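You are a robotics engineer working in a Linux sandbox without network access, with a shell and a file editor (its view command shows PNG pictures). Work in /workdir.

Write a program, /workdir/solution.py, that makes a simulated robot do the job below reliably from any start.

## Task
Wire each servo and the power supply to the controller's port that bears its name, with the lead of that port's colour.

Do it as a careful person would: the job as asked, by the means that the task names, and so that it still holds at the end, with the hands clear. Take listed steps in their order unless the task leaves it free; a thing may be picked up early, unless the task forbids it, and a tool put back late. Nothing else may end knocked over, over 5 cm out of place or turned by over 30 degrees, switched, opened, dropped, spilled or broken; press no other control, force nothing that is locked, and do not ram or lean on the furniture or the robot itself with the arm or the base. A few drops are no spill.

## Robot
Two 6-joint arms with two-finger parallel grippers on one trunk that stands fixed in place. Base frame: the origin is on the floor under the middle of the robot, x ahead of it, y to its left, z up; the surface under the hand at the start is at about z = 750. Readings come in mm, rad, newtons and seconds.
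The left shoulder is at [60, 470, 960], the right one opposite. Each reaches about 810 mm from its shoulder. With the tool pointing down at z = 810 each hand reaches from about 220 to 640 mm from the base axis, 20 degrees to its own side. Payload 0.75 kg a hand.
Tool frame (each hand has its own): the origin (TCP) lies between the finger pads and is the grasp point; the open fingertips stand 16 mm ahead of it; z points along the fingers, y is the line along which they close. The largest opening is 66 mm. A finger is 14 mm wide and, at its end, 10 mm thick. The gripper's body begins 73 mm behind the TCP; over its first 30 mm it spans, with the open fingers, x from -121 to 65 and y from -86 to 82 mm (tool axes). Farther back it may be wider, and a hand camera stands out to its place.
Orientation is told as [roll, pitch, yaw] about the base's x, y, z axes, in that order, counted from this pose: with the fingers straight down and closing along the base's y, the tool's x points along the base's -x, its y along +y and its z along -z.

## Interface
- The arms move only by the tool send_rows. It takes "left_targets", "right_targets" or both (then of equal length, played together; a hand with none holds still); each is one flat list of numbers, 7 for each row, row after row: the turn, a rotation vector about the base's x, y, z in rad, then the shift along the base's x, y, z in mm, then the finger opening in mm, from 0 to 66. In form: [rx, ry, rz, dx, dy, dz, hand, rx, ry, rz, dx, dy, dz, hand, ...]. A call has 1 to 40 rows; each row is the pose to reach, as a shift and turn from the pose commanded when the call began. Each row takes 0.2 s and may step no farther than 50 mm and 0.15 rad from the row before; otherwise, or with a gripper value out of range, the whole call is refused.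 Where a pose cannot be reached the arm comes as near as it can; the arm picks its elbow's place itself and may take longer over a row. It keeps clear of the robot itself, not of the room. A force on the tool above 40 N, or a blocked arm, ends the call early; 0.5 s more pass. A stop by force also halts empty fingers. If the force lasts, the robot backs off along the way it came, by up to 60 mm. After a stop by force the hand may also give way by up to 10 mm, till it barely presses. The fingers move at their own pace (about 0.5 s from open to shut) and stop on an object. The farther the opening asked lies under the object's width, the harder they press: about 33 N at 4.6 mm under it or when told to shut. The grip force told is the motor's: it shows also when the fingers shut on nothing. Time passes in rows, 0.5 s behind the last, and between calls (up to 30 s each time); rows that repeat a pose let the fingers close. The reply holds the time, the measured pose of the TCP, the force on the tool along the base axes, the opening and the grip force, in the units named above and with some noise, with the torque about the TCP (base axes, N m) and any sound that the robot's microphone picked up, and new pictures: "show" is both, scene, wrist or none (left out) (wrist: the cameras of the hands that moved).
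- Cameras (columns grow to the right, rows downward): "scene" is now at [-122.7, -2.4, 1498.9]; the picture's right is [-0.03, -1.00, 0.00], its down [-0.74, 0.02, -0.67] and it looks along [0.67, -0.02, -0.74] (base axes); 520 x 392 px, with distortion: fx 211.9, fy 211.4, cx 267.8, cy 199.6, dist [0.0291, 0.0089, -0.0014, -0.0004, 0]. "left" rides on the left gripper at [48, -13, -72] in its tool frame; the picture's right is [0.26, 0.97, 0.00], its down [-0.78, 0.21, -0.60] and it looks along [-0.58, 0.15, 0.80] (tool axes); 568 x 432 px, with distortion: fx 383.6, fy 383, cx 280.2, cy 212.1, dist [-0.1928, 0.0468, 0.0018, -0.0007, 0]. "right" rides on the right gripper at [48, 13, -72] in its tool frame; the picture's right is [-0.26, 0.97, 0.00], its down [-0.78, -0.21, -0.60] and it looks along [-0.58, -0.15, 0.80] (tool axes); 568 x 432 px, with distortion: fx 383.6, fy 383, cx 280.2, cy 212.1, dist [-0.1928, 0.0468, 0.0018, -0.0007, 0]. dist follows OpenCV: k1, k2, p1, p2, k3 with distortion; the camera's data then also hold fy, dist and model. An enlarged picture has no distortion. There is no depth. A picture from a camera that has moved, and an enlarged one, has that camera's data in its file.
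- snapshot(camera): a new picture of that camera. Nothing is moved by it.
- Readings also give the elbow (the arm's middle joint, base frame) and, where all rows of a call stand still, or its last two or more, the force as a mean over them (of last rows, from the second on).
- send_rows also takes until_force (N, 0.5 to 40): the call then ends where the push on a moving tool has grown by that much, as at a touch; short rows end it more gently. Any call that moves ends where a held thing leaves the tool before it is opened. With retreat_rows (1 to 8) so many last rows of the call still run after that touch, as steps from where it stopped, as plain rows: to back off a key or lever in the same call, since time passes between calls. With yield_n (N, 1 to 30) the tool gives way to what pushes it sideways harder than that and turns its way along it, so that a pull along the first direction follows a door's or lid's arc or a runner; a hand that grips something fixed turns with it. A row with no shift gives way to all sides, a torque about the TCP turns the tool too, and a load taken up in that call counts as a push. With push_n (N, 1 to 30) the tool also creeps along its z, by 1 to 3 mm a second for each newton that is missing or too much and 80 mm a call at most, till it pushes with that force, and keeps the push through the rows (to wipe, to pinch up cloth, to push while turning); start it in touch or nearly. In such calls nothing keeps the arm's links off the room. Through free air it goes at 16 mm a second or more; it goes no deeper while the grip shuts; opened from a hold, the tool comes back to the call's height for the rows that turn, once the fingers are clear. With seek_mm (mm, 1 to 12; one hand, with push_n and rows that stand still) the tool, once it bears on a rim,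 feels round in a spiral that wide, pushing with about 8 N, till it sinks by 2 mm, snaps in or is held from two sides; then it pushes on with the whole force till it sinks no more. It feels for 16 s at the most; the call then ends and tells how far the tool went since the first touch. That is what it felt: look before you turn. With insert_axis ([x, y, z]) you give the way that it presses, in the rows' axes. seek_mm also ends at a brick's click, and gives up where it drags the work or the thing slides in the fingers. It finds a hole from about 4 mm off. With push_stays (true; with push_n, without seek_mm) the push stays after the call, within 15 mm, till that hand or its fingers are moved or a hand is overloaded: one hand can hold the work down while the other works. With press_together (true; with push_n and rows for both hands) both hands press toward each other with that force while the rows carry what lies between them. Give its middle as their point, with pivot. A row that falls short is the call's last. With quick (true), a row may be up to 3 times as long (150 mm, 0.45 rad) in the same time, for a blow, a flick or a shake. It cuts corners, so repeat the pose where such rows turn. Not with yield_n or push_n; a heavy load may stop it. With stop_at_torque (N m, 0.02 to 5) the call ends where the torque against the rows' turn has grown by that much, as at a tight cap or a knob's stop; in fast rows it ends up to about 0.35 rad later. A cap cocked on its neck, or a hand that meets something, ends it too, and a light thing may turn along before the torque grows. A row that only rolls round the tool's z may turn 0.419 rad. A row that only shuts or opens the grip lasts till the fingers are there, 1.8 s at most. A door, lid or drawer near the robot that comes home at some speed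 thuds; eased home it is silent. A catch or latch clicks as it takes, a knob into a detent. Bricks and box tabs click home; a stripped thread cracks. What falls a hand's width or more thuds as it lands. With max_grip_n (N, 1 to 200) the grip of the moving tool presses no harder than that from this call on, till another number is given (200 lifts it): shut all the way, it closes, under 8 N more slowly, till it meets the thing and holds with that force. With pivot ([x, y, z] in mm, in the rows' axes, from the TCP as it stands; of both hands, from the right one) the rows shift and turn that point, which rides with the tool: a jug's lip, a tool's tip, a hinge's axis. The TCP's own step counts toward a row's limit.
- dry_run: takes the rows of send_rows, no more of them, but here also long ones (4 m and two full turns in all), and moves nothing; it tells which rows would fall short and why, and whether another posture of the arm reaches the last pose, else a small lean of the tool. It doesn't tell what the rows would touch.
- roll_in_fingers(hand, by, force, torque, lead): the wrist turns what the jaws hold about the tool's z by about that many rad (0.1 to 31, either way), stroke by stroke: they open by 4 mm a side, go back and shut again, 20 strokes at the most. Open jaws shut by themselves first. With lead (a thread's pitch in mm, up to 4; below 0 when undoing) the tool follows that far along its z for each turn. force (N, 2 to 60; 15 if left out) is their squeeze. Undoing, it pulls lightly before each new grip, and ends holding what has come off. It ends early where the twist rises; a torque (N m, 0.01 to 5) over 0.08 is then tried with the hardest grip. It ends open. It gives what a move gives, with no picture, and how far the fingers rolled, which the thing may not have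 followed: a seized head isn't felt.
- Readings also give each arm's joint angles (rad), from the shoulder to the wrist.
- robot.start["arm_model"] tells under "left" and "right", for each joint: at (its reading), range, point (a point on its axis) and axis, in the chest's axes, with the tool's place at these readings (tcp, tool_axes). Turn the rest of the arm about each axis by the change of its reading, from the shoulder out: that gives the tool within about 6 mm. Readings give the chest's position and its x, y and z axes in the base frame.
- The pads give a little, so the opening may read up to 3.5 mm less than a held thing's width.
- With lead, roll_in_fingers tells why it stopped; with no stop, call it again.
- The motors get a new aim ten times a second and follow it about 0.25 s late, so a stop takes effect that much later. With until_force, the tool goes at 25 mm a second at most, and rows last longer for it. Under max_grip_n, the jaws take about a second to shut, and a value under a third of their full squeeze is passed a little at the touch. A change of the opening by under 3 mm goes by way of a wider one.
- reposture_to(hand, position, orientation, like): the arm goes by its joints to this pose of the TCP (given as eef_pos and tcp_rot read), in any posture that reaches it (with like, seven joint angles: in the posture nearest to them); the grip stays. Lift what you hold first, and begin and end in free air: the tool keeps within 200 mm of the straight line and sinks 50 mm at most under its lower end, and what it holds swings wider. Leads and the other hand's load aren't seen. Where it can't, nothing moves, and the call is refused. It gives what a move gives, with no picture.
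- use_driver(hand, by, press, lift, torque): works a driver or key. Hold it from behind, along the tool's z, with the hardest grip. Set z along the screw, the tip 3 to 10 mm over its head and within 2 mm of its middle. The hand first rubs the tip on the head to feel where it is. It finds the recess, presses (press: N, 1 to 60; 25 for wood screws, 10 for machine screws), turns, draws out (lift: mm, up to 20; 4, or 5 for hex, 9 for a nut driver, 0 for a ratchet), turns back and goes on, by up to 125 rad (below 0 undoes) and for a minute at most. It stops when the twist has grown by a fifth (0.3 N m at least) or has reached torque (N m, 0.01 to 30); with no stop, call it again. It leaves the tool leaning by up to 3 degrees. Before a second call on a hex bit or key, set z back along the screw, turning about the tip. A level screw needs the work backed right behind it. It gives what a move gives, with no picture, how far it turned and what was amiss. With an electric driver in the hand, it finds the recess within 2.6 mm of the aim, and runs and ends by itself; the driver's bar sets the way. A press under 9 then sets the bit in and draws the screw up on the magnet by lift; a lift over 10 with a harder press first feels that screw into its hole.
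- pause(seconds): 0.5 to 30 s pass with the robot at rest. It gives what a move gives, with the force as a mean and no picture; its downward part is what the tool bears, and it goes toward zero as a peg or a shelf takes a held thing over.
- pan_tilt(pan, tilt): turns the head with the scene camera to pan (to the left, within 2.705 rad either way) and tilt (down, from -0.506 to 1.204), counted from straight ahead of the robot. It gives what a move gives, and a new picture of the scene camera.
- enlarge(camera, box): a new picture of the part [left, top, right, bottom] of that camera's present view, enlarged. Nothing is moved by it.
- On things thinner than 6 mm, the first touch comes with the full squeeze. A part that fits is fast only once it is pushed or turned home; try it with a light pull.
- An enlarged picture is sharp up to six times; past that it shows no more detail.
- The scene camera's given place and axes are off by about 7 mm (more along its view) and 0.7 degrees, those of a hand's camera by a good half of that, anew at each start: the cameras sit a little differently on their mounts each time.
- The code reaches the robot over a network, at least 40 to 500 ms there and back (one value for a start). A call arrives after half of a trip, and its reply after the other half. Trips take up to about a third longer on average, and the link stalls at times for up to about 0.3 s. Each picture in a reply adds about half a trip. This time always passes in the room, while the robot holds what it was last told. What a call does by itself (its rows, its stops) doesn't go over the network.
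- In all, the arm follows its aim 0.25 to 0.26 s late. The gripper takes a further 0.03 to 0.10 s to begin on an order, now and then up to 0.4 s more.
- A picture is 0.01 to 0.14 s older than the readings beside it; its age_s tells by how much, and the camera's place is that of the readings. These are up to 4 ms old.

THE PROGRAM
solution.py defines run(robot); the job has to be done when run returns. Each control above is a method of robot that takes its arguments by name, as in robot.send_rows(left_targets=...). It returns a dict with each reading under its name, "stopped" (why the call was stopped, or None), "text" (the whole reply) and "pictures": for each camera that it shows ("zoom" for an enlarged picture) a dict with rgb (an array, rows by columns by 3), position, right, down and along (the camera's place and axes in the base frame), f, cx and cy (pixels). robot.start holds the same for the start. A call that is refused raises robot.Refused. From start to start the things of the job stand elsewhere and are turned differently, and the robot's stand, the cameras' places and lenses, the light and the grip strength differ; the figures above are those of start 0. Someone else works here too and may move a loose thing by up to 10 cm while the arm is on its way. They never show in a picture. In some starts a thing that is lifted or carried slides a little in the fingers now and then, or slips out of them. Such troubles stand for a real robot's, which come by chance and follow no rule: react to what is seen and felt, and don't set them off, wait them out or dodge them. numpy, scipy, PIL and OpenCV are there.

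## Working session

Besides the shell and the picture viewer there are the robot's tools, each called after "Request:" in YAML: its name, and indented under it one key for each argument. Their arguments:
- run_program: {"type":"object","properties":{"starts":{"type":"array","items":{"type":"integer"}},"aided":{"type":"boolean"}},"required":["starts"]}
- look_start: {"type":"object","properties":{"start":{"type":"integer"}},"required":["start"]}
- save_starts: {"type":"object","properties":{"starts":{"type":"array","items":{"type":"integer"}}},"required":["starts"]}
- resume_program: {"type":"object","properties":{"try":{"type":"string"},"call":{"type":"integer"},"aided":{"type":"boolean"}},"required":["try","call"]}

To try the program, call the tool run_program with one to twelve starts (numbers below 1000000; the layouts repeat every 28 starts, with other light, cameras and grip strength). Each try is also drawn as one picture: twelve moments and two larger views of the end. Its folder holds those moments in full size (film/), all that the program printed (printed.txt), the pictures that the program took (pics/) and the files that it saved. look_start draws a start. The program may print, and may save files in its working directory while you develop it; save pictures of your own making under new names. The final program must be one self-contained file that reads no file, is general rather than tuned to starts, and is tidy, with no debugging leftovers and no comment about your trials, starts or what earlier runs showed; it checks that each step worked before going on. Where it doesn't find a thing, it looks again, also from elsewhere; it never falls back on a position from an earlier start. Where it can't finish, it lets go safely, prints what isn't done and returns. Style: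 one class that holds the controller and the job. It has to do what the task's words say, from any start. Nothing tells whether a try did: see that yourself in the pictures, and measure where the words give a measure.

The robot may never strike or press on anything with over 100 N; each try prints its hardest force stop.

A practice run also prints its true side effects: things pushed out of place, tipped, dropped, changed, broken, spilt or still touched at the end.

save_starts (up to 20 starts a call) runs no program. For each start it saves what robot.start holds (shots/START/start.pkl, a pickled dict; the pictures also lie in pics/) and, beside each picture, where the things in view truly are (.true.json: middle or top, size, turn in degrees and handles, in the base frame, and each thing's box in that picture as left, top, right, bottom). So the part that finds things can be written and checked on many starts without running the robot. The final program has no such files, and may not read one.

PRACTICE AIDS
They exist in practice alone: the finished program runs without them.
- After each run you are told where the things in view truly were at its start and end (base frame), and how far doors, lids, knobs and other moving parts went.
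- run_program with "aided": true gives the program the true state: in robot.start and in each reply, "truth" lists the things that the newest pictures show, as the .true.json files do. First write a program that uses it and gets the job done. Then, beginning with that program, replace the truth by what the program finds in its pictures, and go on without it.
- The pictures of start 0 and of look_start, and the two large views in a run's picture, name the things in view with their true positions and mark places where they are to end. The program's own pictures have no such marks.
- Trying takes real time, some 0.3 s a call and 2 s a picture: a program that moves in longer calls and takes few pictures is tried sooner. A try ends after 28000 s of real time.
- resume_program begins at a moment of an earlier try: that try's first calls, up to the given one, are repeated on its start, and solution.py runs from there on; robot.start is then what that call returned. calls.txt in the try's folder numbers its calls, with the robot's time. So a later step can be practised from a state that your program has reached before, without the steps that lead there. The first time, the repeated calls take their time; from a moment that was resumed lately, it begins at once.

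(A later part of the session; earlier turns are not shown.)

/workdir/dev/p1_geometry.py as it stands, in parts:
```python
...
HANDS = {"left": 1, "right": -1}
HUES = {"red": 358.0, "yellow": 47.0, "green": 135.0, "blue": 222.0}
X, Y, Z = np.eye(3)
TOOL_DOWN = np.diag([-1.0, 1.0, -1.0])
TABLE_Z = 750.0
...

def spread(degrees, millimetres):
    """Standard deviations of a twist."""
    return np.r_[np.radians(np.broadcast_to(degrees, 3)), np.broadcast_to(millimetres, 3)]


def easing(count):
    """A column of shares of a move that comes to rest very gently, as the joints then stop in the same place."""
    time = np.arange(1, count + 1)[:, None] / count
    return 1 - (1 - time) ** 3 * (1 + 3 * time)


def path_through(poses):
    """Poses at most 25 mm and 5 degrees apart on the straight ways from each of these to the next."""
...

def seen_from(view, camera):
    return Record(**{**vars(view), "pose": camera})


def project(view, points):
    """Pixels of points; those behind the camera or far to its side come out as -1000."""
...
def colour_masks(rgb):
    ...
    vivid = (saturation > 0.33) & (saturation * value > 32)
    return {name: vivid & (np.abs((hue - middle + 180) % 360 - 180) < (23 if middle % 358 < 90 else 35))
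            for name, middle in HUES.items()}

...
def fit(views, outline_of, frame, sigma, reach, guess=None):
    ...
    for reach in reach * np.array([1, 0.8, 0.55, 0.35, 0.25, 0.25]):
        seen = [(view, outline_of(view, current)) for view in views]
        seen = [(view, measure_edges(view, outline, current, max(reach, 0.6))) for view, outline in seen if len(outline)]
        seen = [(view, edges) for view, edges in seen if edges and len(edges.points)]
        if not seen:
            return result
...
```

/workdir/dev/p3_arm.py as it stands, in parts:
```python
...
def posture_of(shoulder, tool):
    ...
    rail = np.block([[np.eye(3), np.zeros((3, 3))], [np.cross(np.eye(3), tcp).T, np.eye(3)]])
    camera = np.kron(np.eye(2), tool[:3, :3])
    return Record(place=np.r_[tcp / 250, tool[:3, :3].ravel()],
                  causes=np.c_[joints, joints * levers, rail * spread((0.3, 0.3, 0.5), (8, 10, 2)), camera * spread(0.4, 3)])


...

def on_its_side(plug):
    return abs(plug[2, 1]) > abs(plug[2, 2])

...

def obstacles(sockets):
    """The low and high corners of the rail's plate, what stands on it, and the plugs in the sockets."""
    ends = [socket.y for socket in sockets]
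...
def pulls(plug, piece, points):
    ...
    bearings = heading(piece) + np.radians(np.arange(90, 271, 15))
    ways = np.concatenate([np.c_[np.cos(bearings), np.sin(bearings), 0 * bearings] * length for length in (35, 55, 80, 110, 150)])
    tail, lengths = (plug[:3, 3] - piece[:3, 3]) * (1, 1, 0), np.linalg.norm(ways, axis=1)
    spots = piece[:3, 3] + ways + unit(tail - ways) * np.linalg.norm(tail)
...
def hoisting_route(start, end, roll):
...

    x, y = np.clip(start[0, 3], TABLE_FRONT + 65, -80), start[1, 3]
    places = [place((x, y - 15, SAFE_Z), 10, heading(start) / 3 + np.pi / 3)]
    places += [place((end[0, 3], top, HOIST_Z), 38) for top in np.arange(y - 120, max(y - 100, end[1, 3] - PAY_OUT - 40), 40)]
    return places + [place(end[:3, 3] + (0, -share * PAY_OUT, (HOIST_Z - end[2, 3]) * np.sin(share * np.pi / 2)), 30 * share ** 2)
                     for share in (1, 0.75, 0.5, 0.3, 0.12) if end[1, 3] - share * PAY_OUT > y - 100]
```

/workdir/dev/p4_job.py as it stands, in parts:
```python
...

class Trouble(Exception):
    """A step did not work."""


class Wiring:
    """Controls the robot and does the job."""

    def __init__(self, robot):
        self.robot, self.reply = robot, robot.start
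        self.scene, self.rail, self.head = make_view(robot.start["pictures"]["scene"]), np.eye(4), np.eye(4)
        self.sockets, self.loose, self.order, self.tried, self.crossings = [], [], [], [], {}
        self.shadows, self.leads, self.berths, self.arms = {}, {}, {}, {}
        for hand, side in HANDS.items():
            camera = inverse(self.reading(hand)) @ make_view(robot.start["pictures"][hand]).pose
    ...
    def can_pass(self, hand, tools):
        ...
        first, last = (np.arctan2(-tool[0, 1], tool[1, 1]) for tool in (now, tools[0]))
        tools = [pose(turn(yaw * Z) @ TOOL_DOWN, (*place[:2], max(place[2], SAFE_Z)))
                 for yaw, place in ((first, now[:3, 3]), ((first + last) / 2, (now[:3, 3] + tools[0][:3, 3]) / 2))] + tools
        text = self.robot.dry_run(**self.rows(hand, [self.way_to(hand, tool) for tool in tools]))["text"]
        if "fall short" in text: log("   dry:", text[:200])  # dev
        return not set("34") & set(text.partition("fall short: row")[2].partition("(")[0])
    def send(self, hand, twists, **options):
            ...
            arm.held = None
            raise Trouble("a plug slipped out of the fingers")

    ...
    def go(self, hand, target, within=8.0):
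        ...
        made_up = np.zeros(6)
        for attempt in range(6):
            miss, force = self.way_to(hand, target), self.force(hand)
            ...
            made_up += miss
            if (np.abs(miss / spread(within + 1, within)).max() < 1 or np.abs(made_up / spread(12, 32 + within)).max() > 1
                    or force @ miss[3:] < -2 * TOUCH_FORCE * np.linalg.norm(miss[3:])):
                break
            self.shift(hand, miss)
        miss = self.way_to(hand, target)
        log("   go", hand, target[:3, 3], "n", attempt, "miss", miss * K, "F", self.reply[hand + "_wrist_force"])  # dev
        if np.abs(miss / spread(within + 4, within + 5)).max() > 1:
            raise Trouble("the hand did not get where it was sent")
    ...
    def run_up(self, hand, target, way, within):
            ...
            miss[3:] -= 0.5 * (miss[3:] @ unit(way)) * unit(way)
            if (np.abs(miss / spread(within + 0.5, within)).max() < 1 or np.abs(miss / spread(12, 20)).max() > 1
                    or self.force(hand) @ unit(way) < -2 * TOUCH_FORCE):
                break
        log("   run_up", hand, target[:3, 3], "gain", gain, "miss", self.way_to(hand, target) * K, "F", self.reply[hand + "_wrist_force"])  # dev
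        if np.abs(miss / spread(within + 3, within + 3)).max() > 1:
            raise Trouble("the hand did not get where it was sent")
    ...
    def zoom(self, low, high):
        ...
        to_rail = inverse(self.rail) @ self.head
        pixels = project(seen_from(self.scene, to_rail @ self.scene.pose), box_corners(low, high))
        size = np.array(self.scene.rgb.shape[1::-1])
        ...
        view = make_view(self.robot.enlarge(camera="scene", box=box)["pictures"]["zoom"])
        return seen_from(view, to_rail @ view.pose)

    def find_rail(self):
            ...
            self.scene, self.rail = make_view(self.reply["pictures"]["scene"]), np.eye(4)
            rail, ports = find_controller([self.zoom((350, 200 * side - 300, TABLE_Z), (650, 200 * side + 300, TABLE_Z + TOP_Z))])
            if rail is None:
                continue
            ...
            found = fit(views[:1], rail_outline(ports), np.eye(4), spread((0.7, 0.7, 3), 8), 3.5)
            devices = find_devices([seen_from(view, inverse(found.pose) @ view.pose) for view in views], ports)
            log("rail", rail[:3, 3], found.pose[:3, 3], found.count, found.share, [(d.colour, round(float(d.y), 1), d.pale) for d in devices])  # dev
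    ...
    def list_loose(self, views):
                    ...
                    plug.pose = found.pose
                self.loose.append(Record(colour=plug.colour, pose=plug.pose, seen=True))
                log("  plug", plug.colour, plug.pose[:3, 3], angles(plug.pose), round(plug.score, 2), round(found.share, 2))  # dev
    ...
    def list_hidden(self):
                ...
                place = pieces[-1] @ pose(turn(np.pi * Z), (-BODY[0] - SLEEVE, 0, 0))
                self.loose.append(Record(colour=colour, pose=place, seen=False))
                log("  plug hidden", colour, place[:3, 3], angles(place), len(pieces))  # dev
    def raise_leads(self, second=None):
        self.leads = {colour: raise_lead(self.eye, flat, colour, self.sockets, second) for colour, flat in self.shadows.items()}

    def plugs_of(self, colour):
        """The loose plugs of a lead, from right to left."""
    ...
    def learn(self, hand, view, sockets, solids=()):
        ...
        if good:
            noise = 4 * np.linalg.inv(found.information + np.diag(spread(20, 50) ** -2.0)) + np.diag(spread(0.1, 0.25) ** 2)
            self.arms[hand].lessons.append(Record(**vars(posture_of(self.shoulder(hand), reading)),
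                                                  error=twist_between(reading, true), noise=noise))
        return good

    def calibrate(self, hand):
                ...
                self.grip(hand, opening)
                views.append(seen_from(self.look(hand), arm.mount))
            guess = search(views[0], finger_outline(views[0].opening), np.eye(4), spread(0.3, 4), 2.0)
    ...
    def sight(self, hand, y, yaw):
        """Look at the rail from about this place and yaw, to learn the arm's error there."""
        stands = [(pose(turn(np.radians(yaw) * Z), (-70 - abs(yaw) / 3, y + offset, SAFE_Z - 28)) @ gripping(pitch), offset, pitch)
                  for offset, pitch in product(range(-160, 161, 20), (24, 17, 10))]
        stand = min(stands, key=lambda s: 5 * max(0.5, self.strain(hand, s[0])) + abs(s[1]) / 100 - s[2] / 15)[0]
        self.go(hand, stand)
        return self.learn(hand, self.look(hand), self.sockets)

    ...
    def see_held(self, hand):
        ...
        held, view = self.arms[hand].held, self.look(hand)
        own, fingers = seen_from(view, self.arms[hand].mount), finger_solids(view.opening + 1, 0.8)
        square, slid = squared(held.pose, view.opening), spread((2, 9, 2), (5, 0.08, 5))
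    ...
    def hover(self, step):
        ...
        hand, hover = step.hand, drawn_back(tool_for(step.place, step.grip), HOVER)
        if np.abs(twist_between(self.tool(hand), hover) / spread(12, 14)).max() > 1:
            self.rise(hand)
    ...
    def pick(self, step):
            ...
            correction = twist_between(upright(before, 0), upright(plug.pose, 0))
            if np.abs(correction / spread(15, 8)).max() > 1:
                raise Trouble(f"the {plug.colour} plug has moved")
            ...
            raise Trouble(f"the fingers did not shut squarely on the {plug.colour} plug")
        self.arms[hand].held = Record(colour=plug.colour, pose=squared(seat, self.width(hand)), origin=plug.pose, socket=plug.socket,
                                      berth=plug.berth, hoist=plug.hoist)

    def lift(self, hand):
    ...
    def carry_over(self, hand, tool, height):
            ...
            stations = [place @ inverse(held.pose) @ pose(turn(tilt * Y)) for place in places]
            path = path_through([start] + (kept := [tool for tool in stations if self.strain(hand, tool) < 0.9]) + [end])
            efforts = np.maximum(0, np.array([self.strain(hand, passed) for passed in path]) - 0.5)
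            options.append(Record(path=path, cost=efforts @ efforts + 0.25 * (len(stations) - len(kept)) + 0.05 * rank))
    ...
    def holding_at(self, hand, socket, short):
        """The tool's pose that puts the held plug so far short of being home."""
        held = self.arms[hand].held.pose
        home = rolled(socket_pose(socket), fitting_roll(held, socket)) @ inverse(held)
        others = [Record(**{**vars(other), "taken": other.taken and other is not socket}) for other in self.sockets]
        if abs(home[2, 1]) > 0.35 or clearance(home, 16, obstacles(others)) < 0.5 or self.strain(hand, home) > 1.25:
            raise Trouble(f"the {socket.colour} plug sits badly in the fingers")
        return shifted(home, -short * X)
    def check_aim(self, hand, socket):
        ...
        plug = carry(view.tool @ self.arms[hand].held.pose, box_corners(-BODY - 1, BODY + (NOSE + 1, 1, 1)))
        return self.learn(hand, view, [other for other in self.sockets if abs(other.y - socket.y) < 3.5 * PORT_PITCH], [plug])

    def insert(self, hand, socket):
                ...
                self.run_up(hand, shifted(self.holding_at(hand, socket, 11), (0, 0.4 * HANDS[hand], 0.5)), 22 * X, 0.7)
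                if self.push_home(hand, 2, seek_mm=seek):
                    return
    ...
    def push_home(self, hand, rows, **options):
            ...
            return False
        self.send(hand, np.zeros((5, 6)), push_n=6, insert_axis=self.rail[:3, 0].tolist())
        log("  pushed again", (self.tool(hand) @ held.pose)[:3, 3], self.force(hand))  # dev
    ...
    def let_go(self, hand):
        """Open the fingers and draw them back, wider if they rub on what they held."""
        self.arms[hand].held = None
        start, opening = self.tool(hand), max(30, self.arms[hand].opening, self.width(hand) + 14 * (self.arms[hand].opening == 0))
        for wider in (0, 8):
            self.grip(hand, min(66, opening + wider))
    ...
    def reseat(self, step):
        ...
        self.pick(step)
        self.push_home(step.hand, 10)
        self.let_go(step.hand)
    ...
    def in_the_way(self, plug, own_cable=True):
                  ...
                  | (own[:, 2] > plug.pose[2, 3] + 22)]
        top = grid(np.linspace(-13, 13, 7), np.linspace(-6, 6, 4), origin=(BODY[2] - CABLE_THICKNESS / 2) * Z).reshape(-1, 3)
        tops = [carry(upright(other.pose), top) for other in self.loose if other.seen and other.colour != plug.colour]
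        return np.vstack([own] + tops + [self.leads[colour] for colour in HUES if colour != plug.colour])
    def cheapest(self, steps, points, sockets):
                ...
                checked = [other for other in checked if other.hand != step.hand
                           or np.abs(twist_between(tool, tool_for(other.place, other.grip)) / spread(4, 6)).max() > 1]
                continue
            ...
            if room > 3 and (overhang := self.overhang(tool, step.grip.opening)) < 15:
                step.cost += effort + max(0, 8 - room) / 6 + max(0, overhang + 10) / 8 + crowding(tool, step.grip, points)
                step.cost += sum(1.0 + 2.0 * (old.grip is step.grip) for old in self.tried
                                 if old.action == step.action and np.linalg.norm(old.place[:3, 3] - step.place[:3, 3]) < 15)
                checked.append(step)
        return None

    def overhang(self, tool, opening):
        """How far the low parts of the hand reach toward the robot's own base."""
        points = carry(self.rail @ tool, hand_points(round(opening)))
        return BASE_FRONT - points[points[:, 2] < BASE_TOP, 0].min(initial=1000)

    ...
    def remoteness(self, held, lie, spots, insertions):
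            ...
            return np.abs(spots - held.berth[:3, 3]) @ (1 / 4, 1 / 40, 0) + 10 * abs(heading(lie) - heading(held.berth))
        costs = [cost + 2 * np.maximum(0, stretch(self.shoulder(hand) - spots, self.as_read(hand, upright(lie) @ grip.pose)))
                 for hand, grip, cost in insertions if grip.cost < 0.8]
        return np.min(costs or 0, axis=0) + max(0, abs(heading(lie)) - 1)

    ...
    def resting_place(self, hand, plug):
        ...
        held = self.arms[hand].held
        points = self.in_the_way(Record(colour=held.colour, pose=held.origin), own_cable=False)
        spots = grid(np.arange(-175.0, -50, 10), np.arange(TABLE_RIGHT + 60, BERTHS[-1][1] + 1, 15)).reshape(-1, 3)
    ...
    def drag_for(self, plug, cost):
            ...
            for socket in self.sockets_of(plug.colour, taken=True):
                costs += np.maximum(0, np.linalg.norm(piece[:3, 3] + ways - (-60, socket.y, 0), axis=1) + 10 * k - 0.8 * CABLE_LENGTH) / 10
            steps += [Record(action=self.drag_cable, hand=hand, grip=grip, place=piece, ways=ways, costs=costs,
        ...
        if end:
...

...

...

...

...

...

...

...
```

```bash
cd /workdir; cp -r dev dev_v5b; cat > tools/edit.py <<'E'
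P={1:'/workdir/dev/p1_geometry.py',2:'/workdir/dev/p2_scene.py',3:'/workdir/dev/p3_arm.py',4:'/workdir/dev/p4_job.py'}
def sub(k,a,b,every=False):
    s=open(P[k]).read(); n=s.count(a)
    assert n==1 or (every and n),(k,n,a[:80]); open(P[k],'w').write(s.replace(a,b))
E
cd tools; python3 - <<'E'
from edit import sub
sub(1,'''HUES = {"red": 358.0, "yellow": 47.0, "green": 135.0, "blue": 222.0}
''','''HUES = {"red": 358.0, "yellow": 47.0, "green": 135.0, "blue": 222.0}
HUE_WIDTHS = {"red": 23.0, "yellow": 23.0, "green": 35.0, "blue": 35.0}
''')
sub(1,'''    return {name: vivid & (np.abs((hue - middle + 180) % 360 - 180) < (23 if middle % 358 < 90 else 35))
            for name, middle in HUES.items()}''','''    return {name: vivid & (np.abs((hue - HUES[name] + 180) % 360 - 180) < HUE_WIDTHS[name]) for name in HUES}''')
sub(1,'''        seen = [(view, outline_of(view, current)) for view in views]
        seen = [(view, measure_edges(view, outline, current, max(reach, 0.6))) for view, outline in seen if len(outline)]
''','''        seen = [(view, measure_edges(view, outline, current, max(reach, 0.6)))
                for view in views if len(outline := outline_of(view, current))]
''')
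sub(1,'''def spread(degrees, millimetres):
    """Standard deviations of a twist."""
    return np.r_[np.radians(np.broadcast_to(degrees, 3)), np.broadcast_to(millimetres, 3)]
''','''def spread(degrees, millimetres):
    """Standard deviations of a twist."""
    return np.r_[np.radians(np.broadcast_to(degrees, 3)), np.broadcast_to(millimetres, 3)]


def exceeds(twist, degrees, millimetres):
    return (np.abs(twist) > spread(degrees, millimetres)).any()


def changed(record, **changes):
    return Record(**{**vars(record), **changes})
''')
sub(1,'''def seen_from(view, camera):
    return Record(**{**vars(view), "pose": camera})


''','')
sub(2,'''        guess = search(view, outline, frame, sigma, 1.4 * reach, len(fits)) if (outline[:, 12] == 0).sum() > 20 else frame
''','''        searchable = (outline[:, 12] == 0).sum() > 20
        guess = search(view, outline, frame, sigma, 1.4 * reach, len(fits)) if searchable else frame
''')
sub(2,'''        return sum(mask.mean(1) * (1 if name == colour else covered) for name, mask in colour_masks(colours(*ranges)).items())
''','''        masks = colour_masks(colours(*ranges))
        return sum(mask.mean(1) * (1 if name == colour else covered) for name, mask in masks.items())
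''')
sub(2,'''    masks, crossings = colour_masks(mosaic(views, grid(TABLE_XS[TABLE_XS < 10], TABLE_YS, origin=CABLE_THICKNESS * Z))), []
''','''    masks = colour_masks(mosaic(views, grid(TABLE_XS[TABLE_XS < 10], TABLE_YS, origin=CABLE_THICKNESS * Z)))
    crossings = []
''')
sub(2,'''    ends = np.array([(SEATED_X - BODY[0] - SLEEVE, s.y) for s in sockets if s.colour == colour and s.taken]).reshape(-1, 2)
''','''    ends = np.reshape([(SEATED_X - BODY[0] - SLEEVE, socket.y)
                       for socket in sockets if socket.colour == colour and socket.taken], (-1, 2))
''')
sub(2,'''        unseen = ~in_picture(second, pixels) | hidden(second.pose[:3, 3], rays.reshape(-1, 3), second.fingers).reshape(off.shape)
''','''        covered = hidden(second.pose[:3, 3], rays.reshape(-1, 3), second.fingers).reshape(off.shape)
        unseen = covered | ~in_picture(second, pixels)
''')
sub(3,'''    camera = np.kron(np.eye(2), tool[:3, :3])
    return Record(place=np.r_[tcp / 250, tool[:3, :3].ravel()],
                  causes=np.c_[joints, joints * levers, rail * spread((0.3, 0.3, 0.5), (8, 10, 2)), camera * spread(0.4, 3)])
''','''    camera = np.kron(np.eye(2), tool[:3, :3])
    causes = np.c_[joints, joints * levers, rail * spread((0.3, 0.3, 0.5), (8, 10, 2)), camera * spread(0.4, 3)]
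    return Record(place=np.r_[tcp / 250, tool[:3, :3].ravel()], causes=causes)
''')
sub(3,'''    ways = np.concatenate([np.c_[np.cos(bearings), np.sin(bearings), 0 * bearings] * length for length in (35, 55, 80, 110, 150)])
''','''    directions = np.c_[np.cos(bearings), np.sin(bearings), np.zeros_like(bearings)]
    ways = np.concatenate([directions * length for length in (35, 55, 80, 110, 150)])
''')
sub(3,'''    x, y = np.clip(start[0, 3], TABLE_FRONT + 65, -80), start[1, 3]
    places = [place((x, y - 15, SAFE_Z), 10, heading(start) / 3 + np.pi / 3)]
    places += [place((end[0, 3], top, HOIST_Z), 38) for top in np.arange(y - 120, max(y - 100, end[1, 3] - PAY_OUT - 40), 40)]
    return places + [place(end[:3, 3] + (0, -share * PAY_OUT, (HOIST_Z - end[2, 3]) * np.sin(share * np.pi / 2)), 30 * share ** 2)
                     for share in (1, 0.75, 0.5, 0.3, 0.12) if end[1, 3] - share * PAY_OUT > y - 100]
''','''    x, y, goal = np.clip(start[0, 3], TABLE_FRONT + 65, -80), start[1, 3], end[:3, 3]
    up = [place((x, y - 15, SAFE_Z), 10, heading(start) / 3 + np.pi / 3)]
    along = [place((goal[0], top, HOIST_Z), 38) for top in np.arange(y - 120, max(y - 100, goal[1] - PAY_OUT - 40), 40)]
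    down = [place(goal + (0, -share * PAY_OUT, (HOIST_Z - goal[2]) * np.sin(share * np.pi / 2)), 30 * share ** 2)
            for share in (1, 0.75, 0.5, 0.3, 0.12) if goal[1] - share * PAY_OUT > y - 100]
    return up + along + down
''')
sub(3,'''def obstacles(sockets):
''','''def emptied(sockets, socket):
    """The sockets as they are without the plug in one of them."""
    return [changed(other, taken=False) if other is socket else other for other in sockets]


def obstacles(sockets):
''')
# job
sub(4,'''class Trouble(Exception):
    """A step did not work."""


class Wiring:
    """Controls the robot and does the job."""
''','''class Wiring:
    """Controls the robot and does the job. A step that does not work raises a RuntimeError."""
''')
sub(4,'''        self.robot, self.reply = robot, robot.start
''','''        self.robot, self.reply, self.troubles = robot, robot.start, (RuntimeError, ValueError, robot.Refused)
''')
sub(4,'except (Trouble, self.robot.Refused) as','except self.troubles as',True)
sub(4,'raise Trouble(','raise RuntimeError(',True)
sub(4,'''        tools = [pose(turn(yaw * Z) @ TOOL_DOWN, (*place[:2], max(place[2], SAFE_Z)))
                 for yaw, place in ((first, now[:3, 3]), ((first + last) / 2, (now[:3, 3] + tools[0][:3, 3]) / 2))] + tools
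        text = self.robot.dry_run(**self.rows(hand, [self.way_to(hand, tool) for tool in tools]))["text"]
''','''        approach = [pose(turn(yaw * Z) @ TOOL_DOWN, (*place[:2], max(place[2], SAFE_Z)))
                    for yaw, place in ((first, now[:3, 3]), ((first + last) / 2, (now[:3, 3] + tools[0][:3, 3]) / 2))]
        text = self.robot.dry_run(**self.rows(hand, [self.way_to(hand, tool) for tool in approach + tools]))["text"]
''')
sub(4,'for attempt in range(6):','for _ in range(6):')
sub(4,'"n", attempt, ','')
sub(4,'''            if (np.abs(miss / spread(within + 1, within)).max() < 1 or np.abs(made_up / spread(12, 32 + within)).max() > 1
                    or force @ miss[3:] < -2 * TOUCH_FORCE * np.linalg.norm(miss[3:])):
''','''            blocked = force @ miss[3:] < -2 * TOUCH_FORCE * np.linalg.norm(miss[3:])
            if blocked or not exceeds(miss, within + 1, within) or exceeds(made_up, 12, 32 + within):
''')
sub(4,'np.abs(miss / spread(within + 4, within + 5)).max() > 1','exceeds(miss, within + 4, within + 5)')
sub(4,'''            if (np.abs(miss / spread(within + 0.5, within)).max() < 1 or np.abs(miss / spread(12, 20)).max() > 1
                    or self.force(hand) @ unit(way) < -2 * TOUCH_FORCE):
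''','''            blocked = self.force(hand) @ unit(way) < -2 * TOUCH_FORCE
            if blocked or not exceeds(miss, within + 0.5, within) or exceeds(miss, 12, 20):
''')
sub(4,'np.abs(miss / spread(within + 3, within + 3)).max() > 1','exceeds(miss, within + 3, within + 3)')
sub(4,'np.abs(twist_between(self.tool(hand), hover) / spread(12, 14)).max() > 1','exceeds(twist_between(self.tool(hand), hover), 12, 14)')
sub(4,'np.abs(correction / spread(15, 8)).max() > 1','exceeds(correction, 15, 8)')
sub(4,'np.abs(twist_between(tool, tool_for(other.place, other.grip)) / spread(4, 6)).max() > 1','exceeds(twist_between(tool, tool_for(other.place, other.grip)), 4, 6)')
sub(4,'np.abs(change / spread(20, 20)).max() < 1','not exceeds(change, 20, 20)')
sub(4,'seen_from(self.scene, to_rail @ self.scene.pose)','changed(self.scene, pose=to_rail @ self.scene.pose)')
sub(4,'seen_from(view, to_rail @ view.pose)','changed(view, pose=to_rail @ view.pose)')
sub(4,'seen_from(view, inverse(found.pose) @ view.pose)','changed(view, pose=inverse(found.pose) @ view.pose)')
sub(4,'seen_from(self.look(hand), arm.mount)','changed(self.look(hand), pose=arm.mount)')
sub(4,'seen_from(view, self.arms[hand].mount)','changed(view, pose=self.arms[hand].mount)')
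sub(4,'''            rail, ports = find_controller([self.zoom((350, 200 * side - 300, TABLE_Z), (650, 200 * side + 300, TABLE_Z + TOP_Z))])
''','''            overview = self.zoom((350, 200 * side - 300, TABLE_Z), (650, 200 * side + 300, TABLE_Z + TOP_Z))
            rail, ports = find_controller([overview])
''')
sub(4,'''        self.leads = {colour: raise_lead(self.eye, flat, colour, self.sockets, second) for colour, flat in self.shadows.items()}
''','''        self.leads = {colour: raise_lead(self.eye, flat, colour, self.sockets, second)
                      for colour, flat in self.shadows.items()}
''')
sub(4,'''        self.shadows, self.leads, self.berths, self.arms = {}, {}, {}, {}
''','''        self.eye, self.shadows, self.leads, self.berths, self.arms = None, {}, {}, {}, {}
''')
sub(4,'''            noise = 4 * np.linalg.inv(found.information + np.diag(spread(20, 50) ** -2.0)) + np.diag(spread(0.1, 0.25) ** 2)
            self.arms[hand].lessons.append(Record(**vars(posture_of(self.shoulder(hand), reading)),
                                                  error=twist_between(reading, true), noise=noise))
''','''            doubt = np.linalg.inv(found.information + np.diag(spread(20, 50) ** -2.0))
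            lesson = changed(posture_of(self.shoulder(hand), reading), error=twist_between(reading, true),
                             noise=4 * doubt + np.diag(spread(0.1, 0.25) ** 2))
            self.arms[hand].lessons.append(lesson)
''')
sub(4,'''        stands = [(pose(turn(np.radians(yaw) * Z), (-70 - abs(yaw) / 3, y + offset, SAFE_Z - 28)) @ gripping(pitch), offset, pitch)
                  for offset, pitch in product(range(-160, 161, 20), (24, 17, 10))]
        stand = min(stands, key=lambda s: 5 * max(0.5, self.strain(hand, s[0])) + abs(s[1]) / 100 - s[2] / 15)[0]
        self.go(hand, stand)
''','''        place = pose(turn(np.radians(yaw) * Z), (-70 - abs(yaw) / 3, y, SAFE_Z - 28))
        stands = [Record(tool=shifted(place, offset * Y) @ gripping(pitch), cost=abs(offset) / 100 - pitch / 15)
                  for offset, pitch in product(range(-160, 161, 20), (24, 17, 10))]
        self.go(hand, min(stands, key=lambda stand: stand.cost + 5 * max(0.5, self.strain(hand, stand.tool))).tool)
''')
sub(4,'''        self.arms[hand].held = Record(colour=plug.colour, pose=squared(seat, self.width(hand)), origin=plug.pose, socket=plug.socket,
                                      berth=plug.berth, hoist=plug.hoist)
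''','''        self.arms[hand].held = changed(plug, pose=squared(seat, self.width(hand)), origin=plug.pose)
''')
sub(4,'''            path = path_through([start] + (kept := [tool for tool in stations if self.strain(hand, tool) < 0.9]) + [end])
''','''            kept = [station for station in stations if self.strain(hand, station) < 0.9]
            path = path_through([start] + kept + [end])
''')
sub(4,'''        others = [Record(**{**vars(other), "taken": other.taken and other is not socket}) for other in self.sockets]
        if abs(home[2, 1]) > 0.35 or clearance(home, 16, obstacles(others)) < 0.5 or self.strain(hand, home) > 1.25:
''','''        room = clearance(home, 16, obstacles(emptied(self.sockets, socket)))
        if abs(home[2, 1]) > 0.35 or room < 0.5 or self.strain(hand, home) > 1.25:
''')
sub(4,'''        return self.learn(hand, view, [other for other in self.sockets if abs(other.y - socket.y) < 3.5 * PORT_PITCH], [plug])
''','''        near = [other for other in self.sockets if abs(other.y - socket.y) < 3.5 * PORT_PITCH]
        return self.learn(hand, view, near, [plug])
''')
sub(4,'self.push_home(hand, 2, seek_mm=seek)','self.push_home(hand, 2, push_n=15, seek_mm=seek)')
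sub(4,'self.push_home(step.hand, 10)','self.push_home(step.hand, 10, push_n=10)')
sub(4,'''        held = self.arms[hand].held
        self.send(hand, np.zeros((rows, 6)), push_n=15 if options else 10, insert_axis=self.rail[:3, 0].tolist(), **options)
''','''        held, inward = self.arms[hand].held, self.rail[:3, 0].tolist()
        self.send(hand, np.zeros((rows, 6)), insert_axis=inward, **options)
''')
sub(4,'push_n=6, insert_axis=self.rail[:3, 0].tolist())','insert_axis=inward, push_n=6)')
sub(4,'''        self.arms[hand].held = None
        start, opening = self.tool(hand), max(30, self.arms[hand].opening, self.width(hand) + 14 * (self.arms[hand].opening == 0))
''','''        arm, start = self.arms[hand], self.tool(hand)
        arm.held, opening = None, max(30, arm.opening, self.width(hand) + 14 * (arm.opening == 0))
''')
sub(4,'''        top = grid(np.linspace(-13, 13, 7), np.linspace(-6, 6, 4), origin=(BODY[2] - CABLE_THICKNESS / 2) * Z).reshape(-1, 3)
''','''        top = list(product(np.linspace(-13, 13, 7), np.linspace(-6, 6, 4), [BODY[2] - CABLE_THICKNESS / 2]))
''')
sub(4,'''                step.cost += effort + max(0, 8 - room) / 6 + max(0, overhang + 10) / 8 + crowding(tool, step.grip, points)
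                step.cost += sum(1.0 + 2.0 * (old.grip is step.grip) for old in self.tried
                                 if old.action == step.action and np.linalg.norm(old.place[:3, 3] - step.place[:3, 3]) < 15)
                checked.append(step)
        return None
''','''                step.cost += effort + max(0, 8 - room) / 6 + max(0, overhang + 10) / 8
                step.cost += crowding(tool, step.grip, points) + self.repetition(step)
                checked.append(step)
        return None

    def repetition(self, step):
        """The cost of trying again what was tried at the same place, more so with the same grip."""
        return sum(1.0 + 2.0 * (old.grip is step.grip) for old in self.tried
                   if old.action == step.action and np.linalg.norm(old.place[:3, 3] - step.place[:3, 3]) < 15)
''')
sub(4,'''        costs = [cost + 2 * np.maximum(0, stretch(self.shoulder(hand) - spots, self.as_read(hand, upright(lie) @ grip.pose)))
                 for hand, grip, cost in insertions if grip.cost < 0.8]
''','''        costs = [cost + 2 * stretch(self.shoulder(hand) - spots, self.as_read(hand, upright(lie) @ grip.pose)).clip(0)
                 for hand, grip, cost in insertions if grip.cost < 0.8]
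''')
sub(4,'''                costs += np.maximum(0, np.linalg.norm(piece[:3, 3] + ways - (-60, socket.y, 0), axis=1) + 10 * k - 0.8 * CABLE_LENGTH) / 10
''','''                needed = np.linalg.norm(piece[:3, 3] + ways - (-60, socket.y, 0), axis=1) + 10 * k
                costs += np.maximum(0, needed - 0.8 * CABLE_LENGTH) / 10
''')
sub(4,'''                             cost=cost + grip.cost + abs(k - 1) / 8 + costs.min()) for hand, grip in product(HANDS, pinches())]
        step = self.cheapest(steps, points, self.sockets)
        end = step and self.cheapest([Record(action=None, hand=step.hand, grip=step.grip, place=shifted(step.place, way + 9 * Z),
                                             cost=cost, way=way) for way, cost in zip(step.ways, step.costs)], points, self.sockets)
        if end:
            step.way, step.cost = end.way, step.cost + (end.cost - step.costs.min()) / 2
            return step
        return None
''','''                             cost=cost + grip.cost + abs(k - 1) / 8 + costs.min())
                      for hand, grip in product(HANDS, pinches())]
        if not (step := self.cheapest(steps, points, self.sockets)):
            return None
        ends = [changed(step, action=None, place=shifted(step.place, way + 9 * Z), cost=cost, way=way)
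                for way, cost in zip(step.ways, step.costs)]
        end = self.cheapest(ends, points, self.sockets)
        return end and changed(step, way=end.way, cost=step.cost + (end.cost - step.costs.min()) / 2)
''')
s=open('/workdir/dev/p4_job.py').read(); a=s.index('    def step_for(self, plug):'); b=s.index('        best = min(filter(None, steps)')
sub(4,s[a:b],'''    def taking(self, plug, action, ways):
        """The best step that takes hold of a plug; each of the ways is a hand, a grip and their cost."""
        tilt = np.linalg.norm(twist_between(upright(plug.pose, 0), upright(plug.pose))[:3])
        places = [(upright(plug.pose, share), 5 * tilt * (1 - share)) for share in ((1, 0.5, 0) if tilt else (0,))]
        steps = [Record(action=action, hand=hand, grip=grip, place=place, cost=cost + extra)
                 for (hand, grip, cost), (place, extra) in product(ways, places)]
        return self.cheapest(steps, self.in_the_way(plug), emptied(self.sockets, plug.socket))

    def step_for(self, plug):
        """Connect a plug that has no berth if it can be gripped well; else move it, or else drag it by its cable."""
        steps = []
        if plug.berth is None and plug.seen and (plug.socket.round or not on_its_side(plug.pose)):
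            ways = self.insertions(plug.socket, emptied(self.sockets, plug.socket))
            steps.append(self.taking(plug, self.reseat if plug.socket.taken else self.connect, ways))
        detour = 3 + sum(old.plug.socket is plug.socket and old.plug.berth is None and old.action != self.connect
                         for old in self.tried)
        if not plug.socket.taken and all(not step or step.cost > detour for step in steps):
            ways = [(hand, grip, detour + grip.cost + self.unfitness(plug, hand, grip))
                    for hand, grip in product(HANDS, grips(MOVE_PITCHES))]
            if move := plug.seen and self.taking(plug, self.move_plug, ways):
                steps.append(move)
                detour += min(2, self.unfitness(plug, move.hand, move.grip))
            if all(not step or step.cost > detour + 1.8 for step in steps):
                steps.append(self.drag_for(plug, detour + 0.8))
''')
sub(4,'''        self.berths = {colour: pose(turn(np.pi / 2 * Z), (*berth, BODY[2])) for colour, berth in zip(self.order[1:], BERTHS)}
''','''        self.berths = {colour: pointing_left(*berth) for colour, berth in zip(self.order[1:], BERTHS)}
''')
sub(3,'''def on_its_side(plug):
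''','''def pointing_left(x, y):
    """The pose of a plug that lies on the table with its nose to the left."""
    return pose(turn(np.pi / 2 * Z), (x, y, BODY[2]))


def on_its_side(plug):
''')
sub(4,'pose(turn(np.pi / 2 * Z), (beside + 65 * np.sign(beside - x), y, BODY[2]))','pointing_left(beside + 65 * np.sign(beside - x), y)')
sub(4,'''        plugs = self.plugs_of(colour)
        if colour not in self.berths or len(plugs) < 2 or sum(old.plug.berth is self.berths[colour] for old in self.tried) >= 5:
            return False
        return plugs[0].pose[1, 3] < (self.berths[colour][1, 3] - LEAD_LENGTH - 100 if len(sockets) == 2 else sockets[0].y + 80)
''','''        plugs, berth = self.plugs_of(colour), self.berths.get(colour)
        if berth is None or len(plugs) < 2 or sum(old.plug.berth is berth for old in self.tried) >= 5:
            return False
        return plugs[0].pose[1, 3] < (berth[1, 3] - LEAD_LENGTH - 100 if len(sockets) == 2 else sockets[0].y + 80)
''')
sub(4,'Record(**vars(self.plugs_of(colour)[1]), socket=socket, berth=berth, hoist=hoist)','changed(self.plugs_of(colour)[1], socket=socket, berth=berth, hoist=hoist)')
sub(4,'''        yield [Record(colour=socket.colour, pose=socket_pose(socket, socket.short), seen=True, socket=socket, berth=None, hoist=False)
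               for socket in self.sockets if socket.taken and socket.short > (2.5 if self.loose else 1.0)
               and sum(old.action == self.reseat and old.plug.socket is socket for old in self.tried) < 3]
        order = sorted(filter(self.plugs_of, self.order), key=lambda colour: sum(old.failed and old.plug.colour == colour for old in self.tried) // 6)
''','''        yield [changed(lying_plug(socket.colour, socket_pose(socket, socket.short)), socket=socket)
               for socket in self.sockets if socket.taken and socket.short > (2.5 if self.loose else 1.0)
               and sum(old.action == self.reseat and old.plug.socket is socket for old in self.tried) < 3]
        failures = [old.plug.colour for old in self.tried if old.failed]
        order = sorted(filter(self.plugs_of, self.order), key=lambda colour: failures.count(colour) // 6)
'''.replace('lying_plug','make_plug'))
sub(4,'Record(**vars(plug), socket=socket, berth=None, hoist=False)','changed(plug, socket=socket)')
sub(4,'Record(colour=plug.colour, pose=plug.pose, seen=True)','make_plug(plug.colour, plug.pose)')
sub(4,'Record(colour=colour, pose=place, seen=False)','make_plug(colour, place, seen=False)')
sub(4,'Record(colour=held.colour, pose=held.origin)','make_plug(held.colour, held.origin)')
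sub(2,'''def find_plugs(views''','''def make_plug(colour, place, seen=True):
    """A plug. Planning gives it its socket and, if it has to wait, a berth to which it may be hoisted."""
    return Record(colour=colour, pose=place, seen=seen, socket=None, berth=None, hoist=False)


def find_plugs(views''')
sub(4,'''        print("Not done: " + (", ".join(undone) or "all of the wiring") if undone or not self.sockets else "All leads are plugged in.")
''','''        if not self.sockets:
            undone = ["all of the wiring"]
        print("Not done: " + ", ".join(undone) if undone else "All leads are plugged in.")
''')
E
sed -i 's/Record(colour=c,pose=p,seen=True)/make_plug(c,p)/' t27.py; sed -i 's/seen_from(make_view(C\[i\]\[2\]\[.pictures.\]\[hand\]),/changed(make_view(C[i][2]["pictures"][hand]),pose=/' t30.py
cd ..; python3 tools/build.py final; awk 'length>120' solution.py | sed 's/^ *//' | cut -c1-100; grep -n "seen_from\|Trouble" solution.py
cd tools; (python3 t27.py y 0 2 > /tmp/a2.txt 2>&1 & python3 t27.py g 1 2 > /tmp/b2.txt 2>&1; wait); diff <(cat /tmp/a.txt /tmp/b.txt | sed 's/ [0-9]*s$//') <(cat /tmp/a2.txt /tmp/b2.txt | sed 's/ [0-9]*s$//') | head -20 | cut -c1-300; python3 t30.py 028_start7304 176
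```

```text
1597 lines
028_start7304 176  [-0.6 -0. 12. ] [ 0.2 18. -0.4] 15 0.0 |  [-0. 0. 11.9] [ 0.4 15. -0.4] 16 0.0 |  [-0.5 0. 15.8] [ 0.1 -5.3 -1.3] 34 1.0
```

```bash
cd /workdir; python3 tools/build.py
```

```text
1641 lines
```

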